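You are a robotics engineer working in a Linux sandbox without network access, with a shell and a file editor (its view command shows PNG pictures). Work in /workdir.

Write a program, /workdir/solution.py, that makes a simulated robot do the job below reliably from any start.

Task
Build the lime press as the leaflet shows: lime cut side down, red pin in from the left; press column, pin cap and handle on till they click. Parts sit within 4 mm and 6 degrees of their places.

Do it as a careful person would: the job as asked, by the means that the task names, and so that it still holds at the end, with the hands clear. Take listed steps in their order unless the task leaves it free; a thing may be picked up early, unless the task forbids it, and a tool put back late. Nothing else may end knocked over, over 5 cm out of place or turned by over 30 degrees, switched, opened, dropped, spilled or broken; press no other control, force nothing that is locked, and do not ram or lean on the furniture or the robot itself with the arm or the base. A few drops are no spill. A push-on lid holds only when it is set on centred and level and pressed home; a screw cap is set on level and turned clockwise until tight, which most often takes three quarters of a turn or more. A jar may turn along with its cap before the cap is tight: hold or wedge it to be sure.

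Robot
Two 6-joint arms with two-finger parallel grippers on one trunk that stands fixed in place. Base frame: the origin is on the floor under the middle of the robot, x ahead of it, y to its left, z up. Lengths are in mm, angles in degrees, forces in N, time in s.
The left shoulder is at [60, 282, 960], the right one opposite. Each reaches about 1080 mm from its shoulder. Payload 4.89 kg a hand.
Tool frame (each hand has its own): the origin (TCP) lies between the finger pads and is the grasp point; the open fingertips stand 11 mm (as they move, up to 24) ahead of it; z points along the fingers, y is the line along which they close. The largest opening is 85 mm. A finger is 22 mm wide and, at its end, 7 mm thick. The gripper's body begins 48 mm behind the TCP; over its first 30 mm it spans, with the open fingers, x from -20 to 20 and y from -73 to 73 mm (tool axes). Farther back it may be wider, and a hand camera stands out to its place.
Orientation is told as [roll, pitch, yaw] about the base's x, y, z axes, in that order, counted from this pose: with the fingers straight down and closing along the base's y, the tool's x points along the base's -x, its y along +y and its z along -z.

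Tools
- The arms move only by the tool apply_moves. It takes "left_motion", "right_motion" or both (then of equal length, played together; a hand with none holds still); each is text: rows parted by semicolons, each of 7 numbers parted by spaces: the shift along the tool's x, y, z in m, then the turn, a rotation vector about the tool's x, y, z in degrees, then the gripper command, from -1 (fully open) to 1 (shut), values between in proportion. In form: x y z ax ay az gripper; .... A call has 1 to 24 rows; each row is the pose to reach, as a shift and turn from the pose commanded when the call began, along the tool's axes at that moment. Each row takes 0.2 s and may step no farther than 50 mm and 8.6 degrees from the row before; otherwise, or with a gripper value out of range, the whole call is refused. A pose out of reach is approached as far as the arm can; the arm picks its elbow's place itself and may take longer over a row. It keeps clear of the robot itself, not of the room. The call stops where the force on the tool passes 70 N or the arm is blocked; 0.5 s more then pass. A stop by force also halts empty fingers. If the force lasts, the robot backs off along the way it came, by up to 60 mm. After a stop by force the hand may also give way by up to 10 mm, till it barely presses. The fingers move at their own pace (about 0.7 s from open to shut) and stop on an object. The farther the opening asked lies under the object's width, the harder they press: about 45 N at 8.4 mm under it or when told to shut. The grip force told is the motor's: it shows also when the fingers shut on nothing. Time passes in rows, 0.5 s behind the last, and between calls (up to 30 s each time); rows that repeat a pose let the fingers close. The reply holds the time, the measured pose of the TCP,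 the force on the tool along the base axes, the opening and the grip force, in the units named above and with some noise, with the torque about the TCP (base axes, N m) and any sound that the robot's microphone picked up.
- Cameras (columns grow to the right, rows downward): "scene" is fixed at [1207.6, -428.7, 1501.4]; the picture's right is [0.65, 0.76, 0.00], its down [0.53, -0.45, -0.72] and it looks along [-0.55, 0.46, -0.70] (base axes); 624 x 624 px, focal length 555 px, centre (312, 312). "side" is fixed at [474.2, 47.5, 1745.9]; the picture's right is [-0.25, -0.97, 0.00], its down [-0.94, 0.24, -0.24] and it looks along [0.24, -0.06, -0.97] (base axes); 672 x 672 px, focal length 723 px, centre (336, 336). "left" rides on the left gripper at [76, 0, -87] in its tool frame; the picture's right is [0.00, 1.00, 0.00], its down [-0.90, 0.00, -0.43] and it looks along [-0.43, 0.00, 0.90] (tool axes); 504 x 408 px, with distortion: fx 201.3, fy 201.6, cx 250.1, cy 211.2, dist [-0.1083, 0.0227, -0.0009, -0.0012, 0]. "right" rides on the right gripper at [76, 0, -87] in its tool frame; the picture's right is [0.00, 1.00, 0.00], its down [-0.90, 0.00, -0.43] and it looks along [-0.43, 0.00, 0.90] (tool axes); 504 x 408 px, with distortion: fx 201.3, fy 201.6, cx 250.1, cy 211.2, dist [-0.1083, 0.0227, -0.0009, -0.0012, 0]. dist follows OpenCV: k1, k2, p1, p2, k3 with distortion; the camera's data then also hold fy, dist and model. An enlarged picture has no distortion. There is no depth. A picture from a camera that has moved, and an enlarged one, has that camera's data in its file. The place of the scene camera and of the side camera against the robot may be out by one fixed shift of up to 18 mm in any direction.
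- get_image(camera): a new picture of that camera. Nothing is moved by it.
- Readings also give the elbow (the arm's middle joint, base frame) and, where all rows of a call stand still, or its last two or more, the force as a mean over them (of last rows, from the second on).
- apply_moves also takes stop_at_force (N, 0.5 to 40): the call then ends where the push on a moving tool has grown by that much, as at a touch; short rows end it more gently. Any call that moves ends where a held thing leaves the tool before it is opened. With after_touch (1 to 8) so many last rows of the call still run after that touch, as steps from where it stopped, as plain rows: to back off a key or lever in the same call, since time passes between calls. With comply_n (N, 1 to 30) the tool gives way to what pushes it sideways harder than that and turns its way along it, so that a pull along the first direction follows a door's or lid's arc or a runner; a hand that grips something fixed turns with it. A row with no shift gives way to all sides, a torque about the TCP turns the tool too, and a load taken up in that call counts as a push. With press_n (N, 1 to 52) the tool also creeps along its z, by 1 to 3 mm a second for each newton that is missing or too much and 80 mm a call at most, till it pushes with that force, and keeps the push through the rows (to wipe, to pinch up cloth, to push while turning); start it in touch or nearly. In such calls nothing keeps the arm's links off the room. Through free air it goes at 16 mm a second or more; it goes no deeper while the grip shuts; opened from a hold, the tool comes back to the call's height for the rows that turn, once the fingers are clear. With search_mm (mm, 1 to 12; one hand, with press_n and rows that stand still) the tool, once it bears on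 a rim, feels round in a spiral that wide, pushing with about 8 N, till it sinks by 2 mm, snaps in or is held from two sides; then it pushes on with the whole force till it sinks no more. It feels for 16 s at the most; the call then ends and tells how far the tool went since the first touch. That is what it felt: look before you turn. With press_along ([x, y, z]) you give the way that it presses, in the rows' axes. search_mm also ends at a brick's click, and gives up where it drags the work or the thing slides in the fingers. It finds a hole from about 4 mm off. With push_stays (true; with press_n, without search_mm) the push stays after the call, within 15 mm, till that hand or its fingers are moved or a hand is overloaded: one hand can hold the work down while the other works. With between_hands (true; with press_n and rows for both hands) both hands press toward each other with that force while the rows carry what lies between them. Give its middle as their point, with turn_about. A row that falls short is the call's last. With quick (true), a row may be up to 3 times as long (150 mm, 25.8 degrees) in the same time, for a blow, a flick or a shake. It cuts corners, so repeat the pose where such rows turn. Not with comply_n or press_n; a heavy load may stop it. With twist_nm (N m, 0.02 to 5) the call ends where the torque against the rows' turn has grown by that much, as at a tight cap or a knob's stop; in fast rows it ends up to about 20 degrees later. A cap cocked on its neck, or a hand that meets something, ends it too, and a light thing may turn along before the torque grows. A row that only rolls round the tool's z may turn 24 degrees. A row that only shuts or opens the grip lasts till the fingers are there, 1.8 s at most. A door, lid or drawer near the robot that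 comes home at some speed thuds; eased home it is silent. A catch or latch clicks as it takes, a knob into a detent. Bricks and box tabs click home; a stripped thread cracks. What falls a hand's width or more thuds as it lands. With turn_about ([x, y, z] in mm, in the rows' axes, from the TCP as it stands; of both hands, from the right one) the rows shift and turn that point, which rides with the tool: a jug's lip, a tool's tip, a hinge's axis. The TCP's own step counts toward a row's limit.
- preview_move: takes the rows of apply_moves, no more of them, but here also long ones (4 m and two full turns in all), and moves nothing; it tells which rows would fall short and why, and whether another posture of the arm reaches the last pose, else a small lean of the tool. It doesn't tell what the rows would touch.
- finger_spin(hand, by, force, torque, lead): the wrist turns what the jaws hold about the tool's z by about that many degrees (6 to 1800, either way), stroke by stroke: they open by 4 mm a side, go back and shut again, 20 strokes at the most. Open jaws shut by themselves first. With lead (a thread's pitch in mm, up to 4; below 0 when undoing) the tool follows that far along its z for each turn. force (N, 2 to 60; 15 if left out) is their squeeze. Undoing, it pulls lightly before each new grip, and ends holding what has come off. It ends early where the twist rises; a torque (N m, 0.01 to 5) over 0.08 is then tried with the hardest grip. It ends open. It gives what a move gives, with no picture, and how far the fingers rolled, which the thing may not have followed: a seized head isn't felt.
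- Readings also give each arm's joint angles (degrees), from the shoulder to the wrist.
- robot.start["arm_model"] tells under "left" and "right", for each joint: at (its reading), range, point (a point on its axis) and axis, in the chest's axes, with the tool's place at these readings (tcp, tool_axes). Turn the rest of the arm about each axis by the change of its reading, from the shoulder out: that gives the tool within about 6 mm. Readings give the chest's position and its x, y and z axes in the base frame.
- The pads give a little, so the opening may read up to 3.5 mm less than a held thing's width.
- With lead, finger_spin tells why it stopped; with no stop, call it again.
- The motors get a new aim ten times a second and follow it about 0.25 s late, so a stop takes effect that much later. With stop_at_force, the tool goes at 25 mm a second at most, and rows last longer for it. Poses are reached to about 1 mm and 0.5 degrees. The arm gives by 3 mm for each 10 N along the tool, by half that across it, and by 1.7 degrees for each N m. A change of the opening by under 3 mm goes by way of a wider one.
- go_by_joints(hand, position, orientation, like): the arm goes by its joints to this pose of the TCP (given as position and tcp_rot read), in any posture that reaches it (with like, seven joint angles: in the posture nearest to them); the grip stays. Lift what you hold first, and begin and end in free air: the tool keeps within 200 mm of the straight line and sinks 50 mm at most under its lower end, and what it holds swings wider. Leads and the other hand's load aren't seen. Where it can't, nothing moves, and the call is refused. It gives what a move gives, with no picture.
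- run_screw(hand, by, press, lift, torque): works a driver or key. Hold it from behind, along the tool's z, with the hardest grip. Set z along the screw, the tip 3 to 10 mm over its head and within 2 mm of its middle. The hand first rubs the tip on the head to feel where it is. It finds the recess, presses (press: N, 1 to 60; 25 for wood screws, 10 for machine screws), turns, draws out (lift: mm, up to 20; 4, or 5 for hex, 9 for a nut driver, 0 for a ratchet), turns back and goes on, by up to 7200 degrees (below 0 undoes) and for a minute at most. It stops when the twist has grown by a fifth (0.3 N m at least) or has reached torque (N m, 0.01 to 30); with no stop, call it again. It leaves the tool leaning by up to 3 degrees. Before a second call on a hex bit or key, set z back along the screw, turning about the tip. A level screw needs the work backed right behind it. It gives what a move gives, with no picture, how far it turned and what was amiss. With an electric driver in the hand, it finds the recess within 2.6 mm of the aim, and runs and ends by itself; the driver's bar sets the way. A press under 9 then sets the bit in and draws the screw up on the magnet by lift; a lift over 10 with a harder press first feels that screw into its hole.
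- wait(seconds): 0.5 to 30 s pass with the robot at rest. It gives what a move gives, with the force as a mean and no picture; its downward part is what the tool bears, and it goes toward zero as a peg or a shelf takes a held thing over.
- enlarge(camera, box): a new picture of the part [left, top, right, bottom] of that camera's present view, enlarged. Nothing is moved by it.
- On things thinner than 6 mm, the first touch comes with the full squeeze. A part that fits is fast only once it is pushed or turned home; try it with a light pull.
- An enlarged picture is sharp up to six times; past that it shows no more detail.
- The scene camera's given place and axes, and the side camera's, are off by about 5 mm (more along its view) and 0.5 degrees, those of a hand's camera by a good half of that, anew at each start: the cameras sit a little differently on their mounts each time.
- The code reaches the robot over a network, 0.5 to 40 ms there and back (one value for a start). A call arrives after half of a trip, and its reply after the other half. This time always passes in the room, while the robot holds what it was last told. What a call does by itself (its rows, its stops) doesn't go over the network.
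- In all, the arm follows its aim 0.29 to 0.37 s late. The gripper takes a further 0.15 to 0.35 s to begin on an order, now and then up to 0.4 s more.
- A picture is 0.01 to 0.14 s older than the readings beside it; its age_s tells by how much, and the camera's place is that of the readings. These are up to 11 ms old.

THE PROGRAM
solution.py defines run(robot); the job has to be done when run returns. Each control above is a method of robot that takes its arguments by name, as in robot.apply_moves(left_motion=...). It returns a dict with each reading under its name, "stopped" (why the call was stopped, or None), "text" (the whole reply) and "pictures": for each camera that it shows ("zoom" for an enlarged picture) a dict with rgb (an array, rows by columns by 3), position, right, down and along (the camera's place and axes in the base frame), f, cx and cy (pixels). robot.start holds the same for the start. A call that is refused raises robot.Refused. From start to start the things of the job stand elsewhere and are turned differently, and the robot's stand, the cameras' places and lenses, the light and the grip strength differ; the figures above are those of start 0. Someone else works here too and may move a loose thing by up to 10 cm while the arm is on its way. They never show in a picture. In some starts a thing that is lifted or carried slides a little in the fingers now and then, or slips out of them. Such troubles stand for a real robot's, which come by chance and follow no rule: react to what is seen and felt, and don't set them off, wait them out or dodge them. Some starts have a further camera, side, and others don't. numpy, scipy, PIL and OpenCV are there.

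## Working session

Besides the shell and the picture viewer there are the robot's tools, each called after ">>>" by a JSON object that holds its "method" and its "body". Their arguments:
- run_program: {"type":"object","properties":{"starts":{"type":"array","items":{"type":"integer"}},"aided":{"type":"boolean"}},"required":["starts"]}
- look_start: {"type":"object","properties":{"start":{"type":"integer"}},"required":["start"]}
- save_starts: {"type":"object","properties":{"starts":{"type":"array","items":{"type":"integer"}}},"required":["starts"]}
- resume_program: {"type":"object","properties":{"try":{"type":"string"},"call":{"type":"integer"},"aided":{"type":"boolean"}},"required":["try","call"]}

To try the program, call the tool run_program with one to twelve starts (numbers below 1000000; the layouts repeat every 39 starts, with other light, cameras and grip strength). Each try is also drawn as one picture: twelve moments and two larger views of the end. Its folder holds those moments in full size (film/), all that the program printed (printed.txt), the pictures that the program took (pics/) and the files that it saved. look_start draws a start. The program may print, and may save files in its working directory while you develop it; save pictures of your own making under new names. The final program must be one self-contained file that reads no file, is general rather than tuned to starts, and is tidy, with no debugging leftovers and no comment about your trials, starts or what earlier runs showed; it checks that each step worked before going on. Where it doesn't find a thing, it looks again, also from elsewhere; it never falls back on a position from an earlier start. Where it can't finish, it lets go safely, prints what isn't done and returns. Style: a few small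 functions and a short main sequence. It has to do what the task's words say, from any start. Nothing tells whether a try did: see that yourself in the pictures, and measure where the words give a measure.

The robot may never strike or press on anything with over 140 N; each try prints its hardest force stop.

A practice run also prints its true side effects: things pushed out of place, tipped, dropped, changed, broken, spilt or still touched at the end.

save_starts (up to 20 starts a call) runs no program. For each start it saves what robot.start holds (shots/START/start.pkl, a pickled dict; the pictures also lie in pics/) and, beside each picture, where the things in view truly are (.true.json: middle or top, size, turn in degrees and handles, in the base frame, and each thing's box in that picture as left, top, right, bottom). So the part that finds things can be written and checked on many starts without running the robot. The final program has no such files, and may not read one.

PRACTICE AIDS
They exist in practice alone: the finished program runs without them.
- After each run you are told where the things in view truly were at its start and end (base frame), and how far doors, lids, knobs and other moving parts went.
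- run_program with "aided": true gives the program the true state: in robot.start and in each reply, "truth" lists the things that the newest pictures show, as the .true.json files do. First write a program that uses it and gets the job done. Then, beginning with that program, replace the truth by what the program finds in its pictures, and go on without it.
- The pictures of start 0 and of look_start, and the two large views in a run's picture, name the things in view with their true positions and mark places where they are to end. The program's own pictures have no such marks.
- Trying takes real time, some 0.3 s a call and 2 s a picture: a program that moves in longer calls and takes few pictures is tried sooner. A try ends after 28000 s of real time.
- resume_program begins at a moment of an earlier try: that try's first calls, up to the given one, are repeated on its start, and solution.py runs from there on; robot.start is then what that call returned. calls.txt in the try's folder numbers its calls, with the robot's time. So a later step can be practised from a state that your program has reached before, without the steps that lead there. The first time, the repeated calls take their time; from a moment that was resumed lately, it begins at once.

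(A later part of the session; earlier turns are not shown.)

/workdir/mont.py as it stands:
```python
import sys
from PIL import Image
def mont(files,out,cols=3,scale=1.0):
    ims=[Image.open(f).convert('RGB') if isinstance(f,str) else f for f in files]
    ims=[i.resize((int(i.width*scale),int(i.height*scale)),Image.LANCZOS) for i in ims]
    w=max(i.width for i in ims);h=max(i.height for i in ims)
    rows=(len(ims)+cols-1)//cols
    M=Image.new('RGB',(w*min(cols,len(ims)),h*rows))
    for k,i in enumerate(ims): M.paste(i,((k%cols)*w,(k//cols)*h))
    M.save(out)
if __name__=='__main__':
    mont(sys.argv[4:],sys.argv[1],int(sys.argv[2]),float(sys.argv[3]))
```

View /workdir/v/a.png

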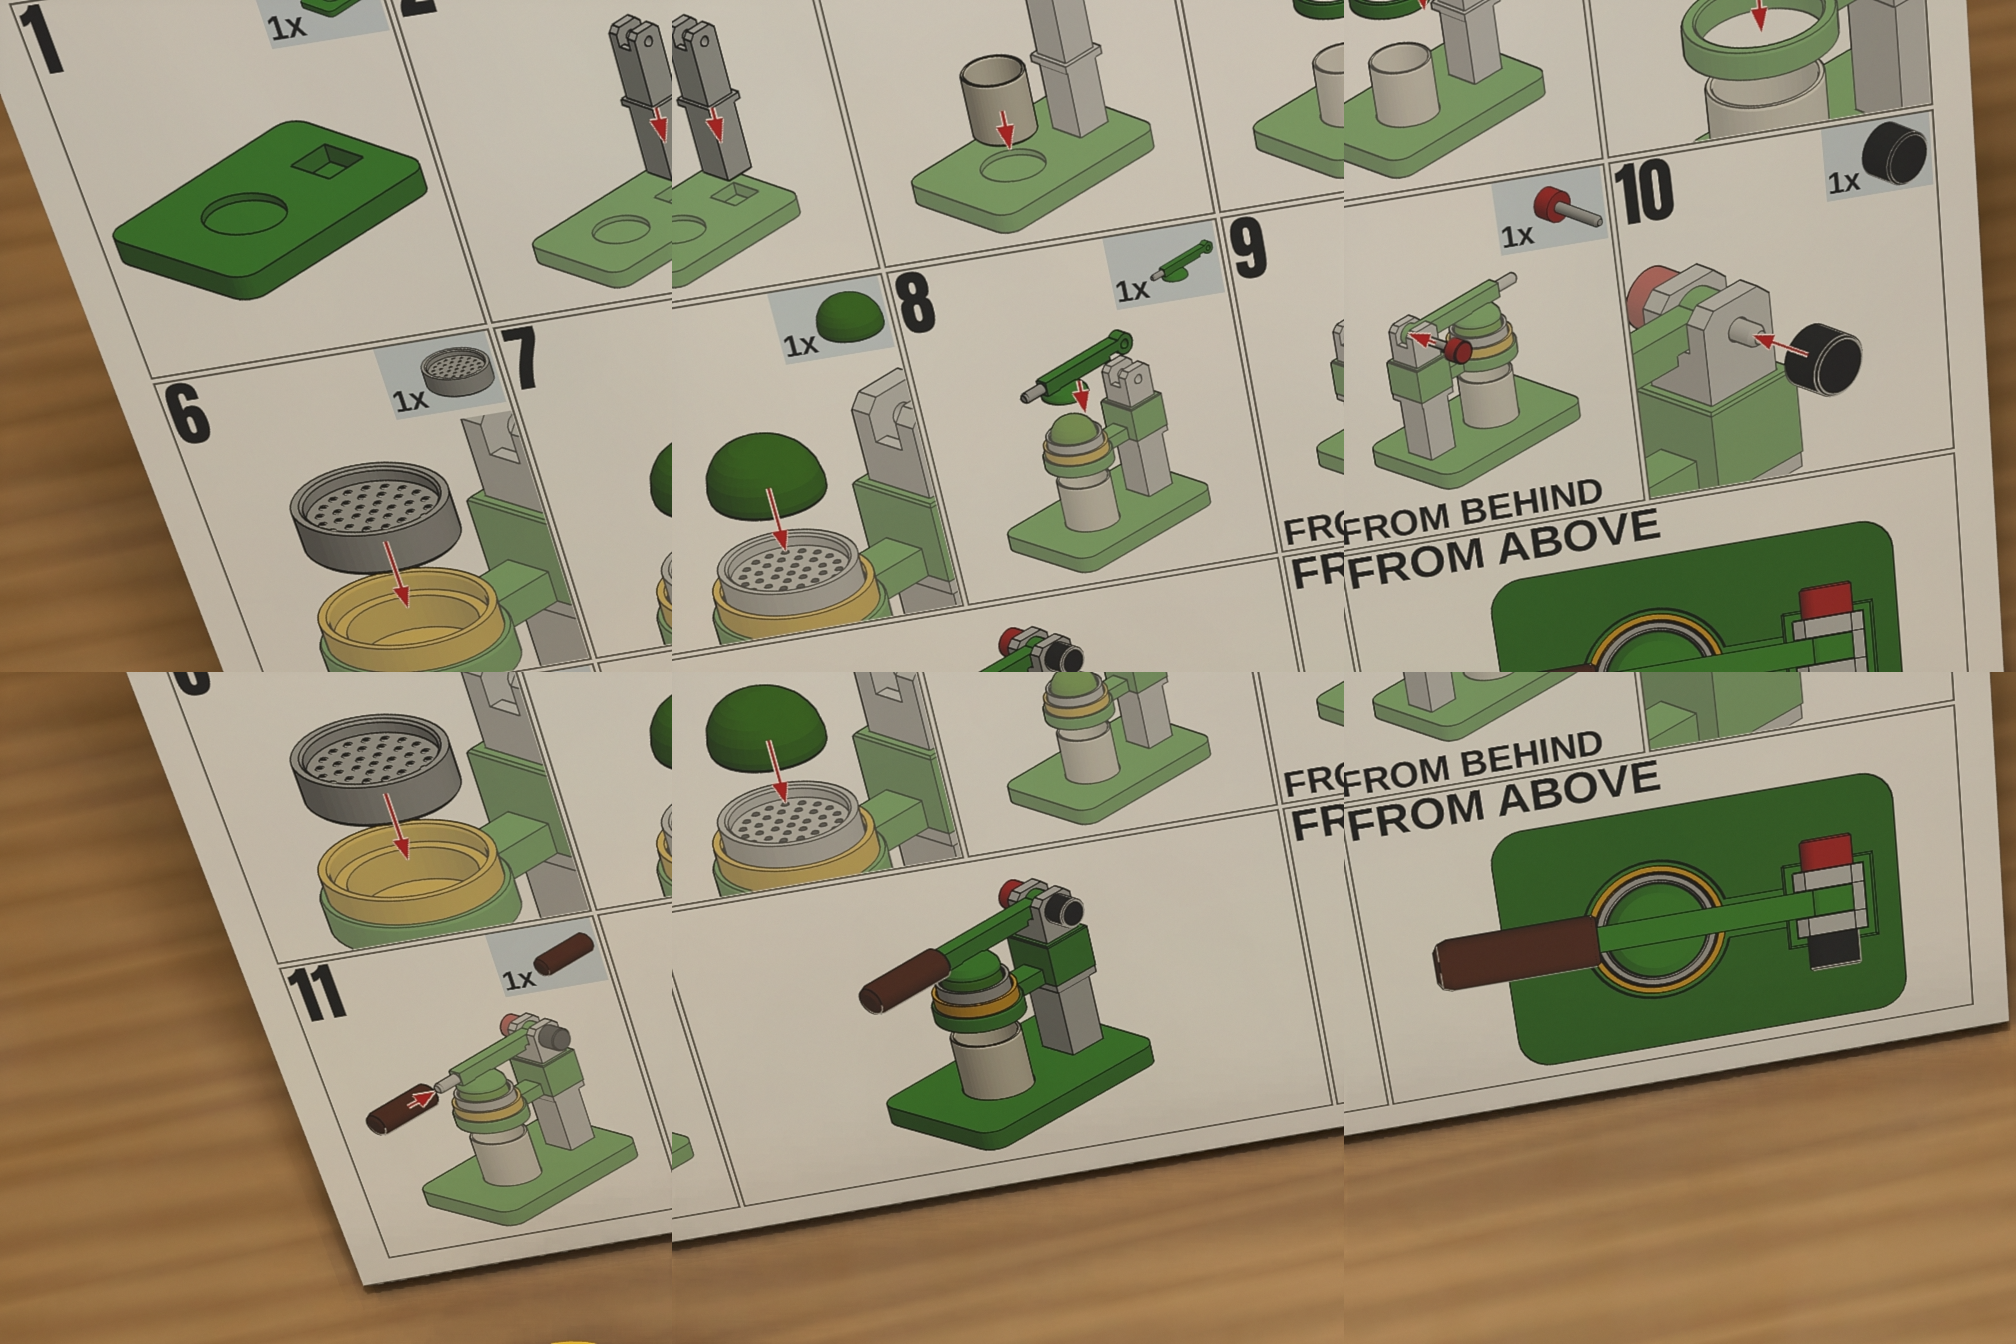

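View /workdir/v/b.png

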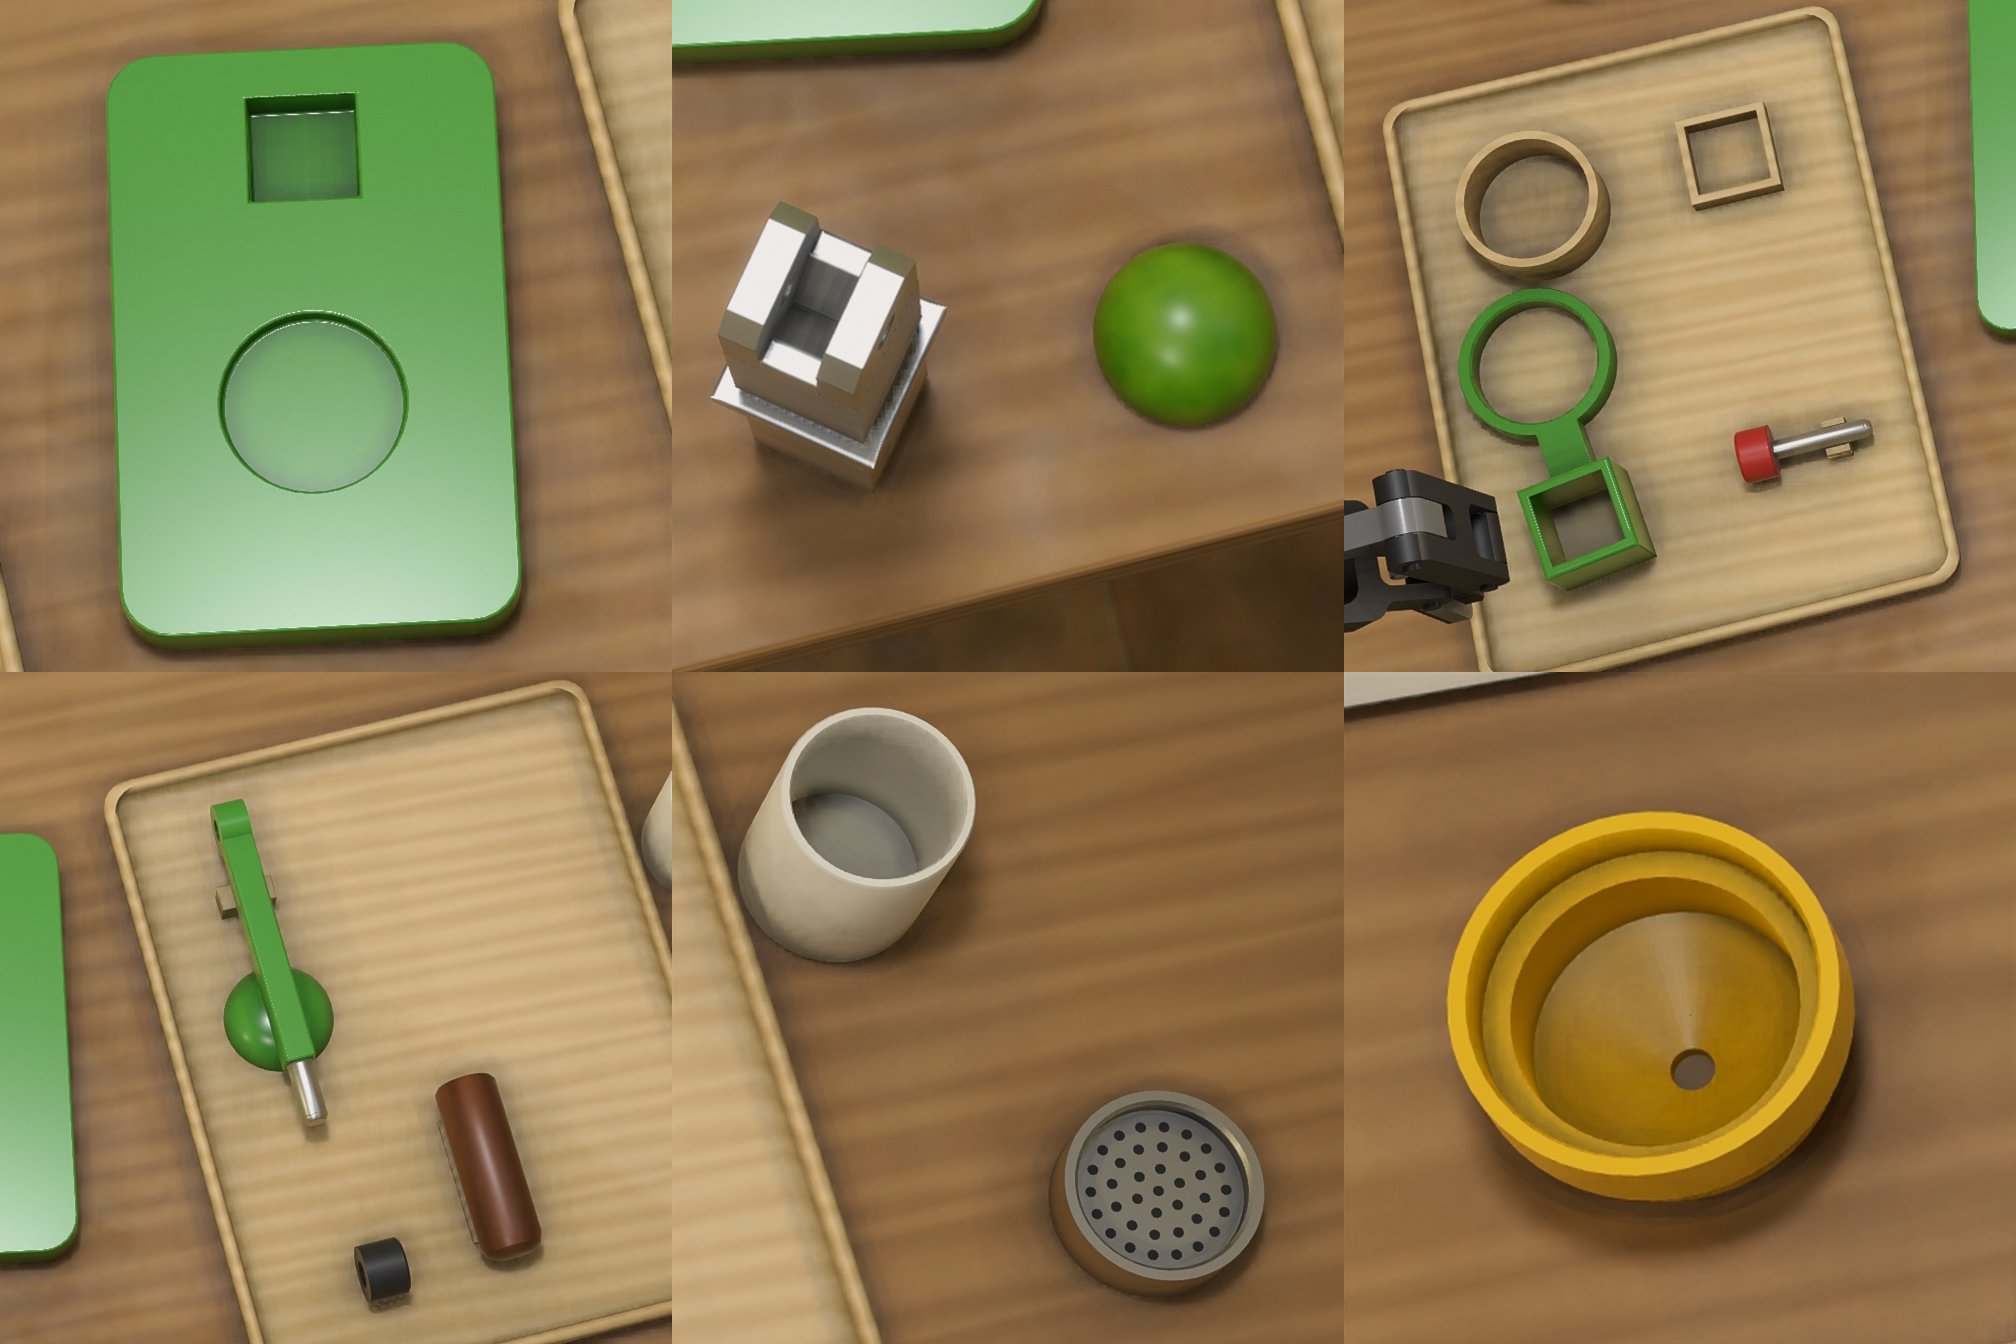

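View /workdir/v/c.png

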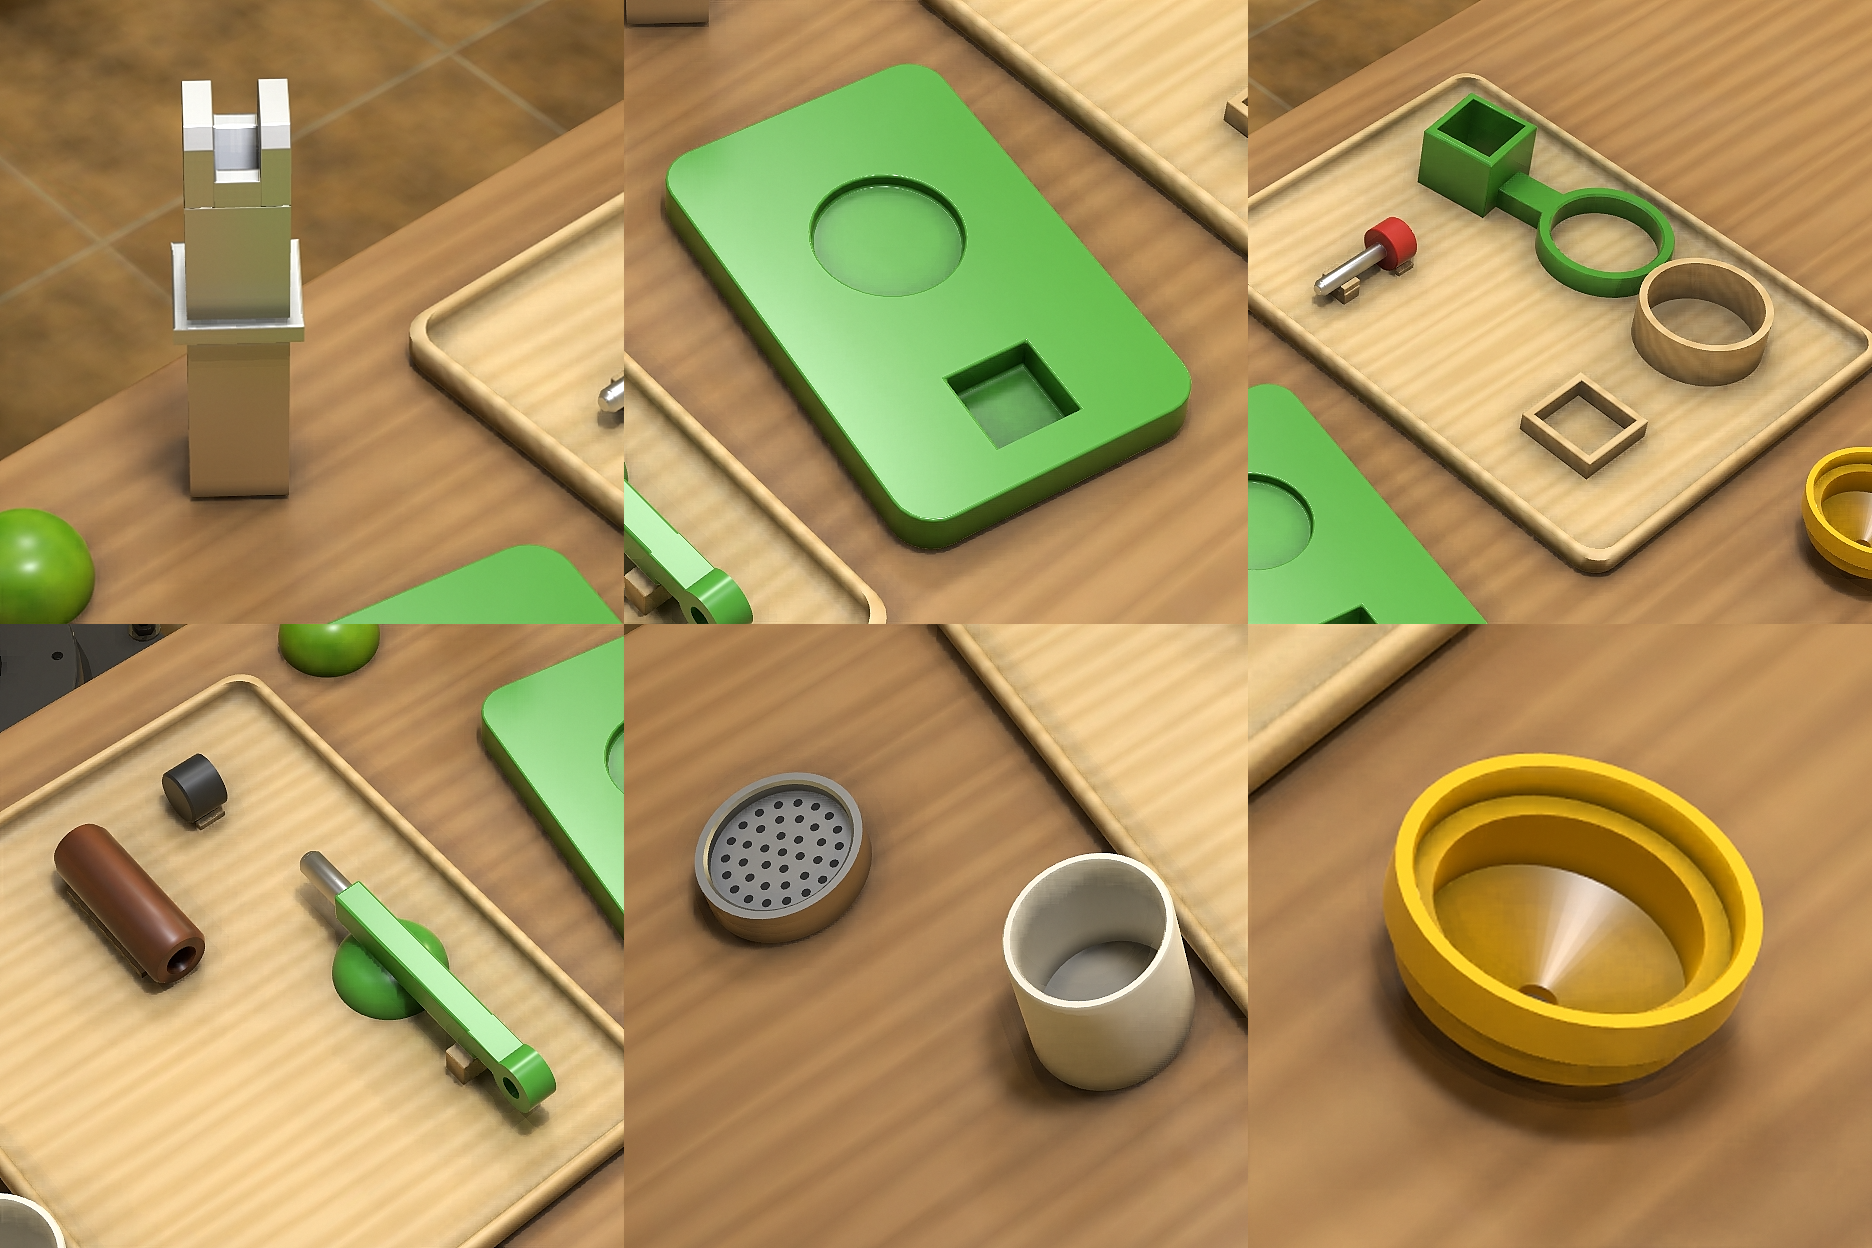

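```bash
cd /workdir; cat > tr.py <<'E'
import json,glob,pickle
def truth(s):
    T={}
    for f in sorted(glob.glob(f'/workdir/shots/{s}/pics/*.true.json')):
        for t in json.load(open(f))['things']: T[t['name']]=t
    return T
def start(s): return pickle.load(open(f'/workdir/shots/{s}/start.pkl','rb'))
E
python3 - <<'E'
from tr import *
names=list(truth(0))
alln=set()
for s in range(40): alln|=set(truth(s))
print(alln)
for n in names:
    print(n, set(tuple(truth(s)[n]['size']) for s in range(40) if n in truth(s)), set(truth(s)[n]['tilt'] for s in range(40) if n in truth(s)))
short=['press base','press column','juice beaker','ring bracket','press funnel','press strainer','key lime half','press lever','pivot pin','pin cap','lever handle','left press parts tray','right press parts tray']
print(short)
for s in range(40):
    T=truth(s)
    print(s,int(T['press base']['foot_top_z'][0]),' | '.join('%d %d %d'%(T[n]['centre'][0],T[n]['centre'][1],T[n]['yaw']) if n in T else '-' for n in short))
E
```

```text
{'pivot pin', 'juice beaker', 'press base', 'press lever', 'press column', 'lime press leaflet', 'left press parts tray', 'press strainer', 'key lime half', 'pin cap', 'press funnel', 'lever handle', 'ring bracket', 'right press parts tray'}
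press base {(110.0, 170.0, 18.0)} {0}
juice beaker {(49.0, 49.0, 52.0)} {0}
ring bracket {(63.0, 126.0, 34.0)} {0}
press funnel {(58.0, 58.0, 32.0)} {0, 33, 1, 3, 2, 5, 7, 16}
press strainer {(50.0, 50.0, 16.0)} {0}
key lime half {(42.0, 42.0, 22.0)} {0}
press lever {(42.0, 28.0, 134.0)} {90}
pivot pin {(22.0, 22.0, 56.0)} {90}
press column {(38.0, 38.0, 145.0)} {0}
pin cap {(22.0, 22.0, 16.0)} {90}
lever handle {(24.0, 24.0, 70.0)} {90}
left press parts tray {(200.0, 260.0, 28.0)} {0}
right press parts tray {(200.0, 260.0, 16.0)} {0}
['press base', 'press column', 'juice beaker', 'ring bracket', 'press funnel', 'press strainer', 'key lime half', 'press lever', 'pivot pin', 'pin cap', 'lever handle', 'left press parts tray', 'right press parts tray']
0 740 803 11 -101 | 638 41 52 | 814 -309 -137 | 732 260 98 | 952 211 -95 | 706 -361 -83 | 635 -40 -61 | 801 -125 -90 | 702 161 90 | 674 -135 92 | 702 -185 -90 | 762 210 -90 | 762 -180 -90
1 740 762 -88 76 | 879 91 -176 | 563 -418 -17 | 832 270 81 | 780 152 -90 | 618 -90 -21 | 634 -338 -90 | 751 -225 -90 | 652 61 90 | 624 -235 90 | 652 -285 -90 | 712 110 -90 | 712 -280 -90
2 740 764 -50 -92 | 771 302 -7 | 769 -276 104 | 664 200 -90 | 780 202 -90 | 601 -396 99 | 725 -404 -75 | 751 -175 -90 | 652 111 90 | 624 -185 96 | 652 -235 -90 | 712 160 -90 | 712 -230 -90
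3 740 874 -32 75 | 738 14 -169 | 1051 -295 129 | 814 200 -90 | 1027 51 102 | 795 -399 -95 | 1034 -190 46 | 901 -175 -90 | 802 111 90 | 774 -185 92 | 802 -235 -90 | - | 862 -230 -90
4 740 893 -33 -93 | 1054 217 58 | 944 -275 -90 | 814 200 -90 | 903 86 74 | 839 -294 0 | 718 -374 65 | 901 -175 -90 | 802 111 90 | 774 -185 95 | 802 -235 -90 | 862 160 -90 | 862 -230 -90
5 740 858 15 -75 | 716 -24 31 | 890 -204 -16 | 764 250 -90 | 876 365 -77 | 890 -308 159 | 667 -309 -14 | 851 -125 -90 | 752 161 90 | 724 -135 96 | 752 -185 -90 | 812 210 -90 | 812 -180 -90
6 740 748 -5 -92 | 919 160 -58 | 844 -225 -90 | 714 250 -90 | 839 132 64 | 916 13 107 | 777 -362 -24 | 801 -125 -90 | 702 161 90 | 674 -135 97 | 702 -185 -90 | 762 210 -90 | 762 -180 -90
7 740 673 -31 -102 | 807 221 -90 | 812 -358 -70 | 773 308 88 | 610 332 24 | 593 -292 176 | 621 -413 -44 | 701 -175 -90 | 602 111 90 | 574 -185 89 | 602 -235 -90 | 662 160 -90 | 662 -230 -90
8 740 849 -37 -98 | 668 -58 56 | 619 -380 -52 | 714 200 -90 | 918 184 -74 | 920 -154 89 | 715 -289 40 | 801 -175 -90 | 702 111 90 | 674 -185 90 | 702 -235 -90 | 762 160 -90 | 762 -230 -90
9 740 810 7 -85 | 964 -43 -176 | 973 -183 -4 | 831 219 2 | 923 189 -15 | 880 -344 110 | 799 -380 -118 | 851 -125 -90 | 753 160 91 | 724 -135 92 | 752 -185 -90 | 811 211 -88 | 812 -180 -90
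10 740 794 15 -99 | 847 166 -178 | 836 -241 -173 | 814 250 -90 | 883 343 166 | 1016 -298 -82 | 822 -364 16 | 901 -125 -90 | 802 161 90 | 774 -135 90 | 802 -185 -90 | 862 210 -90 | 862 -180 -90
11 740 743 -34 111 | 972 144 140 | 862 -276 -178 | 764 200 -90 | 806 316 -113 | 900 -404 -60 | 798 -412 30 | 881 -184 -102 | 752 111 90 | 755 -168 82 | 772 -222 -102 | 812 160 -90 | -
12 740 889 -24 -86 | 903 330 42 | 1041 -324 71 | 814 200 -90 | 1024 96 -27 | 941 -277 52 | 845 -353 92 | 901 -175 -90 | 802 111 90 | 774 -185 97 | 802 -235 -90 | 862 160 -90 | 862 -230 -90
13 740 832 7 -80 | 802 350 -93 | 834 -218 75 | 764 250 -90 | 970 281 75 | 851 -354 -49 | 694 13 -82 | 851 -125 -90 | 752 161 90 | 724 -135 93 | 752 -185 -90 | 812 210 -90 | 812 -180 -90
14 740 725 14 -96 | 879 45 -74 | 705 -356 150 | 661 349 109 | 738 167 154 | 744 -202 6 | 793 -356 13 | 751 -125 -90 | 652 161 90 | 624 -135 94 | 652 -185 -90 | 712 210 -90 | 712 -180 -90
15 740 747 29 -97 | 874 195 -17 | 584 -330 121 | 664 250 -90 | 600 28 160 | 833 -308 -121 | 736 -336 94 | 751 -125 -91 | 652 161 90 | 624 -135 92 | 652 -185 -90 | 712 210 -90 | 712 -180 -90
16 740 783 25 -95 | 630 88 -144 | 799 -337 8 | 714 250 -90 | 874 364 -17 | 720 -248 -127 | 629 -314 -17 | 801 -125 -90 | 702 161 90 | 674 -135 89 | 702 -185 -90 | 762 210 -90 | 762 -180 -90
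17 740 802 -78 -90 | 948 188 -102 | 652 -423 146 | 764 90 -5 | 921 52 -14 | 769 -407 -28 | 640 -121 179 | 801 -225 -90 | 702 61 90 | 674 -235 92 | 702 -285 -90 | 762 110 -90 | 762 -280 -90
18 740 779 -50 -87 | 762 276 91 | 738 -366 67 | 714 200 -90 | 887 284 -27 | 776 -254 -177 | 944 -203 176 | 801 -175 -90 | 702 111 90 | 674 -185 93 | 702 -235 -90 | 762 160 -90 | 762 -230 -90
19 740 851 14 73 | 787 347 35 | 922 -243 88 | 814 250 -90 | 1023 283 -153 | 834 -376 -127 | 1014 -294 110 | 901 -125 -90 | 802 161 90 | 774 -135 96 | 802 -185 -90 | 862 210 -90 | 862 -180 -90
20 740 769 -71 -86 | 778 286 176 | 818 -411 95 | 664 150 -90 | 780 152 -90 | 633 -75 17 | 678 -478 -122 | 751 -225 -90 | 652 61 90 | 624 -235 92 | 652 -285 -90 | 712 110 -90 | 712 -280 -90
21 740 753 25 -92 | 594 81 41 | 877 -171 54 | 664 250 -90 | 673 378 109 | 829 -307 -89 | 607 -16 -86 | 751 -125 -90 | 652 161 90 | 624 -135 94 | 652 -185 -90 | 712 210 -90 | 712 -180 -90
22 740 682 -37 81 | 551 0 168 | 830 -279 -83 | 614 200 -90 | 580 295 -98 | 837 -176 60 | 661 -409 133 | 701 -175 -90 | 602 111 90 | 574 -185 92 | 602 -235 -90 | 662 160 -90 | 662 -230 -90
23 740 772 -4 -90 | 701 167 -75 | 738 -200 -122 | 664 250 -90 | 834 340 140 | 718 -363 95 | 819 -329 -42 | 751 -125 -90 | 652 161 90 | 624 -135 94 | 652 -185 -90 | 712 210 -90 | 712 -180 -90
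24 740 733 -36 -86 | 717 283 -45 | 765 -382 -133 | 664 200 -90 | 865 151 -68 | 722 -275 -90 | 570 -355 -86 | 751 -175 -90 | 652 111 90 | 624 -185 93 | 652 -235 -90 | 712 160 -90 | 712 -230 -90
25 740 736 25 -86 | 819 179 5 | 573 -42 120 | 664 250 -90 | 779 351 0 | 901 -207 -178 | 562 34 89 | 751 -125 -90 | 652 161 90 | 624 -135 92 | 652 -185 -90 | 712 210 -90 | 712 -180 -90
26 740 779 15 -95 | 917 323 -176 | 780 -191 -99 | 714 250 -90 | 800 354 146 | 604 -32 -109 | 733 -356 -15 | 801 -125 -90 | 702 161 90 | 674 -135 93 | 702 -185 -90 | 762 210 -90 | 763 -181 -90
27 740 963 -28 -77 | 884 92 121 | 896 -379 -1 | 814 200 -90 | 801 13 131 | 741 -94 163 | 932 -267 169 | 901 -175 -90 | 802 111 90 | 774 -185 95 | 802 -235 -90 | 862 160 -90 | 862 -230 -90
28 740 696 19 -87 | 819 144 92 | 807 -234 -17 | 664 250 -90 | 871 43 -73 | 733 -328 35 | 594 -318 165 | 751 -125 -90 | 652 161 90 | 624 -135 98 | 652 -185 -90 | 712 210 -90 | 712 -180 -90
29 740 768 30 -88 | 921 44 -47 | 829 -333 178 | 714 250 -90 | 869 288 -73 | 947 -294 -7 | 655 -347 -64 | 801 -125 -90 | 702 161 90 | 674 -135 92 | 702 -185 -90 | 762 210 -90 | 762 -180 -90
30 740 559 -82 102 | 615 83 129 | 605 -464 20 | 608 280 119 | 769 9 -55 | 785 -287 116 | 643 -318 -177 | 651 -225 -90 | 552 61 90 | 524 -235 93 | 552 -285 -90 | 612 110 -90 | 612 -280 -90
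31 740 805 -80 89 | 809 257 88 | 998 -365 0 | 764 150 -90 | 974 142 90 | 866 -454 124 | 776 -449 -30 | 851 -225 -90 | 752 61 90 | 724 -235 92 | 752 -285 -90 | 812 110 -90 | 812 -280 -90
32 740 706 10 93 | 772 131 63 | 490 -341 -9 | 564 250 -90 | 760 268 68 | 802 -286 63 | 684 -349 -62 | 651 -125 -90 | 552 161 90 | 524 -135 92 | 552 -185 -90 | 612 210 -90 | 612 -180 -90
33 740 851 -85 -101 | 873 60 67 | 1028 -149 -93 | 814 150 -90 | 1022 147 134 | 740 -446 -87 | 882 -339 91 | 901 -225 -90 | 802 61 90 | 774 -235 93 | 802 -285 -90 | - | 862 -280 -90
34 740 810 0 -95 | 928 365 -136 | 844 -225 -90 | 714 250 -90 | 649 14 152 | 766 -246 -22 | 711 -328 146 | 801 -125 -90 | 702 161 90 | 674 -135 97 | 702 -185 -90 | 762 210 -90 | 762 -180 -90
35 740 732 -90 -90 | 560 40 -170 | 603 -119 -180 | 664 150 -90 | 741 235 156 | 786 -344 127 | 559 -376 106 | 751 -225 -90 | 652 61 90 | 624 -235 97 | 652 -285 -90 | 712 110 -90 | 712 -280 -90
36 740 803 35 -89 | 958 29 -175 | 906 -330 158 | 764 250 -90 | 971 308 -84 | 888 -208 30 | 734 -330 96 | 851 -125 -90 | 752 161 90 | 724 -135 97 | 752 -185 -90 | 812 210 -90 | 812 -180 -90
37 740 737 6 -98 | 563 134 -96 | 877 -274 146 | 664 250 -90 | 871 273 -45 | 663 -378 -112 | 774 -337 -150 | 751 -125 -90 | 652 161 90 | 624 -135 92 | 652 -185 -90 | 712 210 -90 | 712 -180 -90
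38 740 657 21 -95 | 708 338 -83 | 668 -355 -107 | 564 250 -90 | 507 -16 114 | 582 -332 -105 | 461 -136 76 | 651 -125 -90 | 552 161 90 | 524 -135 92 | 552 -185 -90 | 612 210 -90 | 612 -180 -90
39 740 803 11 -101 | 638 41 52 | 814 -309 -137 | 732 260 98 | 952 211 -95 | 706 -361 -83 | 635 -40 -61 | 801 -125 -90 | 702 161 90 | 674 -135 92 | 702 -185 -90 | 762 210 -90 | 762 -180 -90
```

```bash
cd /workdir; python3 - <<'E'
from tr import *
import numpy as np
np.set_printoptions(precision=2,suppress=True)
for s in range(40):
    S=start(s);P=S['pictures']
    print(s,S['left_position'],S['right_position'],S['chest position'][2],[ (c,P[c]['position'].round().tolist(),round(P[c]['f']),P[c]['rgb'].shape[0]) for c in P if c in('scene','side')],P['left']['f'],P['left']['rgb'].shape[:2])
E
python3 mont.py v/a.png 5 0.62 shots/{1,2,3,4,5,6,7,8,9,10,11,12,13,14,15}/pics/000_scene.png
```

```text
0 [622.6, 285.3, 1035.2] [481.8, -286.2, 1042.5] 960.0 [('scene', [1208.0, -429.0, 1501.0], 555, 624), ('side', [474.0, 48.0, 1746.0], 723, 672)] 201.3 (408, 504)
1 [605.0, 171.1, 1057.6] [673.8, -379.3, 1032.7] 960.0 [('scene', [916.0, 502.0, 1562.0], 593, 624), ('side', [407.0, -156.0, 1734.0], 716, 672)] 201.3 (408, 504)
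2 [649.9, 180.6, 1034.3] [516.0, -219.1, 1052.6] 960.1 [('scene', [1196.0, 426.0, 1436.0], 622, 624), ('side', [559.0, -179.0, 1759.0], 601, 672)] 201.3 (408, 504)
3 [549.8, 109.2, 1090.4] [603.3, -362.1, 994.0] 960.0 [('scene', [676.0, 564.0, 1428.0], 677, 624), ('side', [591.0, -50.0, 1737.0], 724, 672)] 201.3 (408, 504)
4 [622.6, 239.0, 1021.9] [725.1, -302.4, 996.3] 960.0 [('scene', [571.0, 388.0, 1571.0], 628, 624), ('side', [490.0, 7.0, 2060.0], 923, 672)] 201.3 (408, 504)
5 [536.2, 163.4, 1042.1] [679.2, -345.6, 1054.2] 960.1 [('scene', [407.0, 687.0, 1364.0], 767, 624), ('side', [483.0, 97.0, 1742.0], 722, 672)] 201.3 (408, 504)
6 [633.5, 253.6, 1030.4] [652.7, -206.4, 1064.4] 960.1 [('scene', [1076.0, -453.0, 1603.0], 667, 624), ('side', [407.0, 5.0, 1707.0], 708, 672)] 201.3 (408, 504)
7 [635.1, 163.9, 1011.4] [585.7, -221.1, 1049.2] 960.1 [('scene', [795.0, 663.0, 1432.0], 700, 624), ('side', [447.0, 184.0, 1739.0], 694, 672)] 201.3 (408, 504)
8 [580.1, 228.7, 1043.8] [641.9, -348.1, 1078.6] 959.9 [('scene', [705.0, 654.0, 1334.0], 576, 624), ('side', [574.0, -2.0, 1759.0], 699, 672)] 201.3 (408, 504)
9 [532.5, 174.2, 1061.7] [603.5, -252.2, 999.0] 960.0 [('scene', [446.0, 584.0, 1346.0], 762, 624), ('side', [507.0, 46.0, 1714.0], 750, 672)] 201.3 (408, 504)
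10 [581.9, 167.8, 1051.8] [649.2, -287.1, 1078.3] 960.0 [('scene', [642.0, 601.0, 1487.0], 730, 624), ('side', [641.0, -111.0, 1744.0], 786, 672)] 201.3 (408, 504)
11 [546.2, 125.9, 1037.1] [517.9, -214.5, 1065.3] 960.0 [('scene', [472.0, -487.0, 1605.0], 667, 624), ('side', [483.0, -89.0, 2105.0], 923, 672)] 201.3 (408, 504)
12 [656.8, 274.1, 985.4] [622.8, -234.3, 1045.4] 960.1 [('scene', [727.0, 578.0, 1503.0], 752, 624), ('side', [534.0, -119.0, 1688.0], 694, 672)] 201.3 (408, 504)
13 [679.6, 339.4, 1028.2] [545.7, -235.3, 1003.2] 960.2 [('scene', [457.0, -418.0, 1608.0], 632, 624), ('side', [381.0, 111.0, 2059.0], 916, 672)] 201.3 (408, 504)
14 [667.3, 226.5, 1014.6] [618.0, -255.4, 1053.7] 960.0 [('scene', [91.0, 1220.0, 1806.0], 857, 624), ('side', [358.0, 87.0, 1720.0], 725, 672)] 201.3 (408, 504)
15 [607.7, 247.1, 1021.4] [502.4, -248.8, 987.7] 960.0 [('scene', [819.0, 423.0, 1579.0], 709, 624), ('side', [-34.0, 498.0, 2187.0], 923, 672)] 201.3 (408, 504)
16 [593.2, 268.2, 989.0] [615.6, -288.1, 1007.7] 959.9 [('scene', [584.0, 794.0, 1362.0], 701, 624), ('side', [287.0, 179.0, 2094.0], 923, 672)] 201.3 (408, 504)
17 [587.5, 207.4, 1016.2] [669.1, -426.4, 1076.7] 960.1 [('scene', [1178.0, -482.0, 1545.0], 547, 624), ('side', [453.0, 161.0, 2030.0], 888, 672)] 201.3 (408, 504)
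18 [678.1, 222.3, 1038.6] [651.8, -267.1, 1017.6] 960.0 [('scene', [1247.0, 118.0, 1606.0], 633, 624), ('side', [465.0, 66.0, 1721.0], 731, 672)] 201.3 (408, 504)
19 [573.4, 224.9, 1003.2] [550.2, -299.0, 1023.3] 960.0 [('scene', [574.0, 443.0, 1637.0], 732, 624), ('side', [543.0, -212.0, 1742.0], 769, 672)] 201.3 (408, 504)
20 [597.8, 164.5, 1012.9] [588.2, -299.3, 986.4] 960.0 [('scene', [1096.0, -524.0, 1558.0], 673, 624), ('side', [274.0, -207.0, 2073.0], 923, 672)] 201.3 (408, 504)
21 [538.7, 155.0, 1050.1] [614.6, -277.5, 994.8] 959.9 [('scene', [255.0, -290.0, 1622.0], 727, 624), ('side', [906.0, -142.0, 1731.0], 676, 672)] 201.3 (408, 504)
22 [605.0, 195.3, 1014.6] [614.1, -396.6, 1008.3] 959.9 [('scene', [276.0, -432.0, 1609.0], 663, 624), ('side', [167.0, 57.0, 2034.0], 923, 672)] 201.3 (408, 504)
23 [514.1, 223.9, 1088.3] [569.3, -281.0, 1078.8] 960.2 [('scene', [1133.0, 416.0, 1552.0], 601, 624), ('side', [470.0, -32.0, 1777.0], 759, 672)] 201.3 (408, 504)
24 [661.5, 173.4, 1026.7] [708.4, -373.4, 1032.6] 960.0 [('scene', [340.0, 906.0, 1634.0], 857, 624), ('side', [449.0, -98.0, 1773.0], 562, 672)] 201.3 (408, 504)
25 [577.9, 295.6, 1080.4] [508.3, -235.9, 1066.8] 960.0 [('scene', [392.0, 711.0, 1339.0], 806, 624), ('side', [512.0, 187.0, 1715.0], 760, 672)] 201.3 (408, 504)
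26 [650.2, 359.6, 1081.5] [681.0, -283.1, 980.1] 960.2 [('scene', [1203.0, -371.0, 1550.0], 582, 624), ('side', [453.0, 116.0, 1710.0], 636, 672)] 201.3 (408, 504)
27 [650.9, 297.1, 1058.0] [678.5, -352.6, 1050.3] 959.9 [('scene', [811.0, 686.0, 1354.0], 714, 624), ('side', [680.0, -91.0, 1761.0], 748, 672)] 201.3 (408, 504)
28 [674.2, 305.6, 987.4] [608.4, -250.1, 1084.2] 960.2 [('scene', [1087.0, -439.0, 1489.0], 678, 624), ('side', [494.0, -22.0, 1702.0], 736, 672)] 201.3 (408, 504)
29 [585.8, 212.0, 1068.0] [624.2, -349.0, 1000.9] 959.9 [('scene', [1196.0, -304.0, 1573.0], 605, 624), ('side', [584.0, 142.0, 1738.0], 763, 672)] 201.3 (408, 504)
30 [531.9, 176.4, 1084.5] [502.2, -349.9, 1023.0] 960.0 [('scene', [972.0, -540.0, 1568.0], 690, 624), ('side', [238.0, -78.0, 1733.0], 627, 672)] 201.3 (408, 504)
31 [546.6, 124.2, 1000.4] [661.3, -381.7, 1058.4] 960.1 [('scene', [602.0, 572.0, 1527.0], 766, 624), ('side', [432.0, 130.0, 2113.0], 923, 672)] 201.3 (408, 504)
32 [600.1, 210.8, 1036.9] [584.7, -229.6, 1010.2] 959.9 [('scene', [831.0, 892.0, 1657.0], 857, 624), ('side', [369.0, 30.0, 1752.0], 749, 672)] 201.3 (408, 504)
33 [545.5, 129.1, 1073.4] [605.3, -362.8, 1085.1] 960.1 [('scene', [548.0, 263.0, 1620.0], 715, 624), ('side', [570.0, -269.0, 2092.0], 923, 672)] 201.3 (408, 504)
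34 [704.6, 376.1, 1023.3] [531.5, -177.3, 1057.9] 959.8 [('scene', [506.0, -460.0, 1603.0], 542, 624), ('side', [404.0, -123.0, 2080.0], 923, 672)] 201.3 (408, 504)
35 [554.4, 80.9, 1017.6] [544.2, -314.6, 1070.1] 960.2 [('scene', [1056.0, -482.0, 1496.0], 634, 624), ('side', [365.0, -188.0, 1705.0], 814, 672)] 201.3 (408, 504)
36 [658.7, 244.5, 1063.9] [614.0, -283.4, 1010.8] 960.1 [('scene', [715.0, 518.0, 1590.0], 757, 624), ('side', [520.0, -65.0, 1728.0], 626, 672)] 201.3 (408, 504)
37 [561.8, 193.5, 1064.7] [511.0, -230.4, 1083.1] 960.1 [('scene', [242.0, 629.0, 1373.0], 602, 624), ('side', [506.0, -30.0, 1818.0], 712, 672)] 201.3 (408, 504)
38 [651.9, 289.1, 1027.0] [497.7, -258.1, 1088.0] 959.9 [('scene', [991.0, -461.0, 1539.0], 661, 624), ('side', [403.0, 59.0, 1758.0], 588, 672)] 201.3 (408, 504)
39 [534.1, 169.9, 993.7] [644.4, -321.8, 1068.0] 960.0 [('scene', [642.0, 669.0, 1396.0], 595, 624), ('side', [430.0, 47.0, 1732.0], 740, 672)] 201.3 (408, 504)
```

View /workdir/v/a.png

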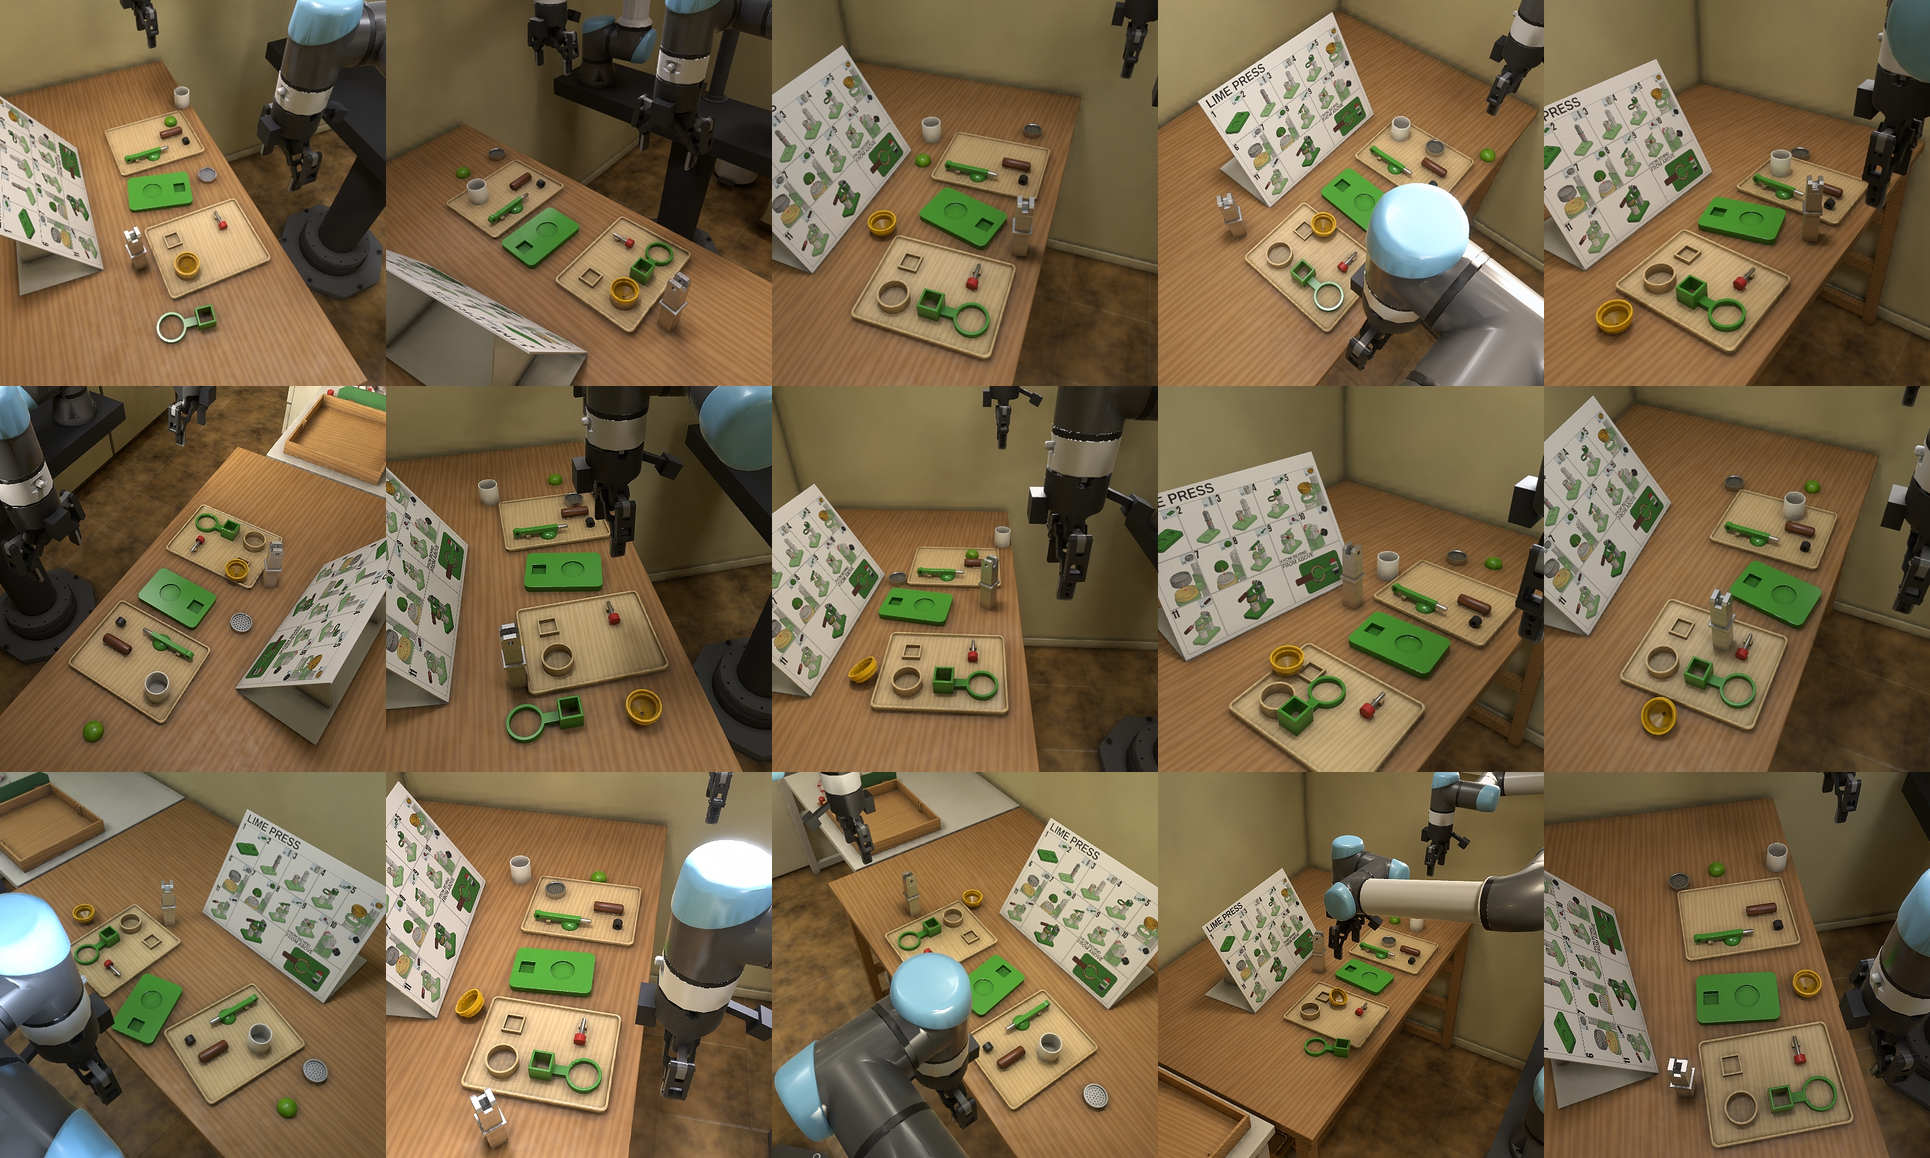

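>>> {"method": "look_start", "body": {"start": 1}}

```text
clock: 0.0
left_position: [605.0, 171.1, 1057.6]
left_tcp_rot: [0.0, 0.0, 0.0]
left_ft_force: [0.3, -0.5, 0.7]
left_wrist_torque: [-0.01, -0.03, 0.0]
left_finger_gap: 85.4
left_grip_force: 0.0
left_joint angles: [11.6, 13.5, 0.0, 87.4, 100.8, 90.0, 11.6]
left_elbow: [156.7, 394.1, 1373.5]
right_position: [673.8, -379.3, 1032.7]
right_tcp_rot: [-0.1, 0.0, 0.0]
right_ft_force: [0.7, -0.1, -0.6]
right_wrist_torque: [0.0, -0.03, 0.02]
right_finger_gap: 85.3
right_grip_force: 0.1
right_joint angles: [-8.7, 16.3, 0.0, 87.4, 103.8, 90.1, -8.8]
right_elbow: [178.8, -429.5, 1368.5]
chest position: [-0.2, 0.2, 960.0]
chest axes: [[1.0, 0.0, 0.0], [0.0, 1.0, 0.0], [0.0, 0.0, 1.0]]
pictures: runs/004_start1/pics/000_scene.png, runs/004_start1/pics/000_right.png, runs/004_start1/pics/000_left.png, runs/004_start1/pics/000_side.png
```

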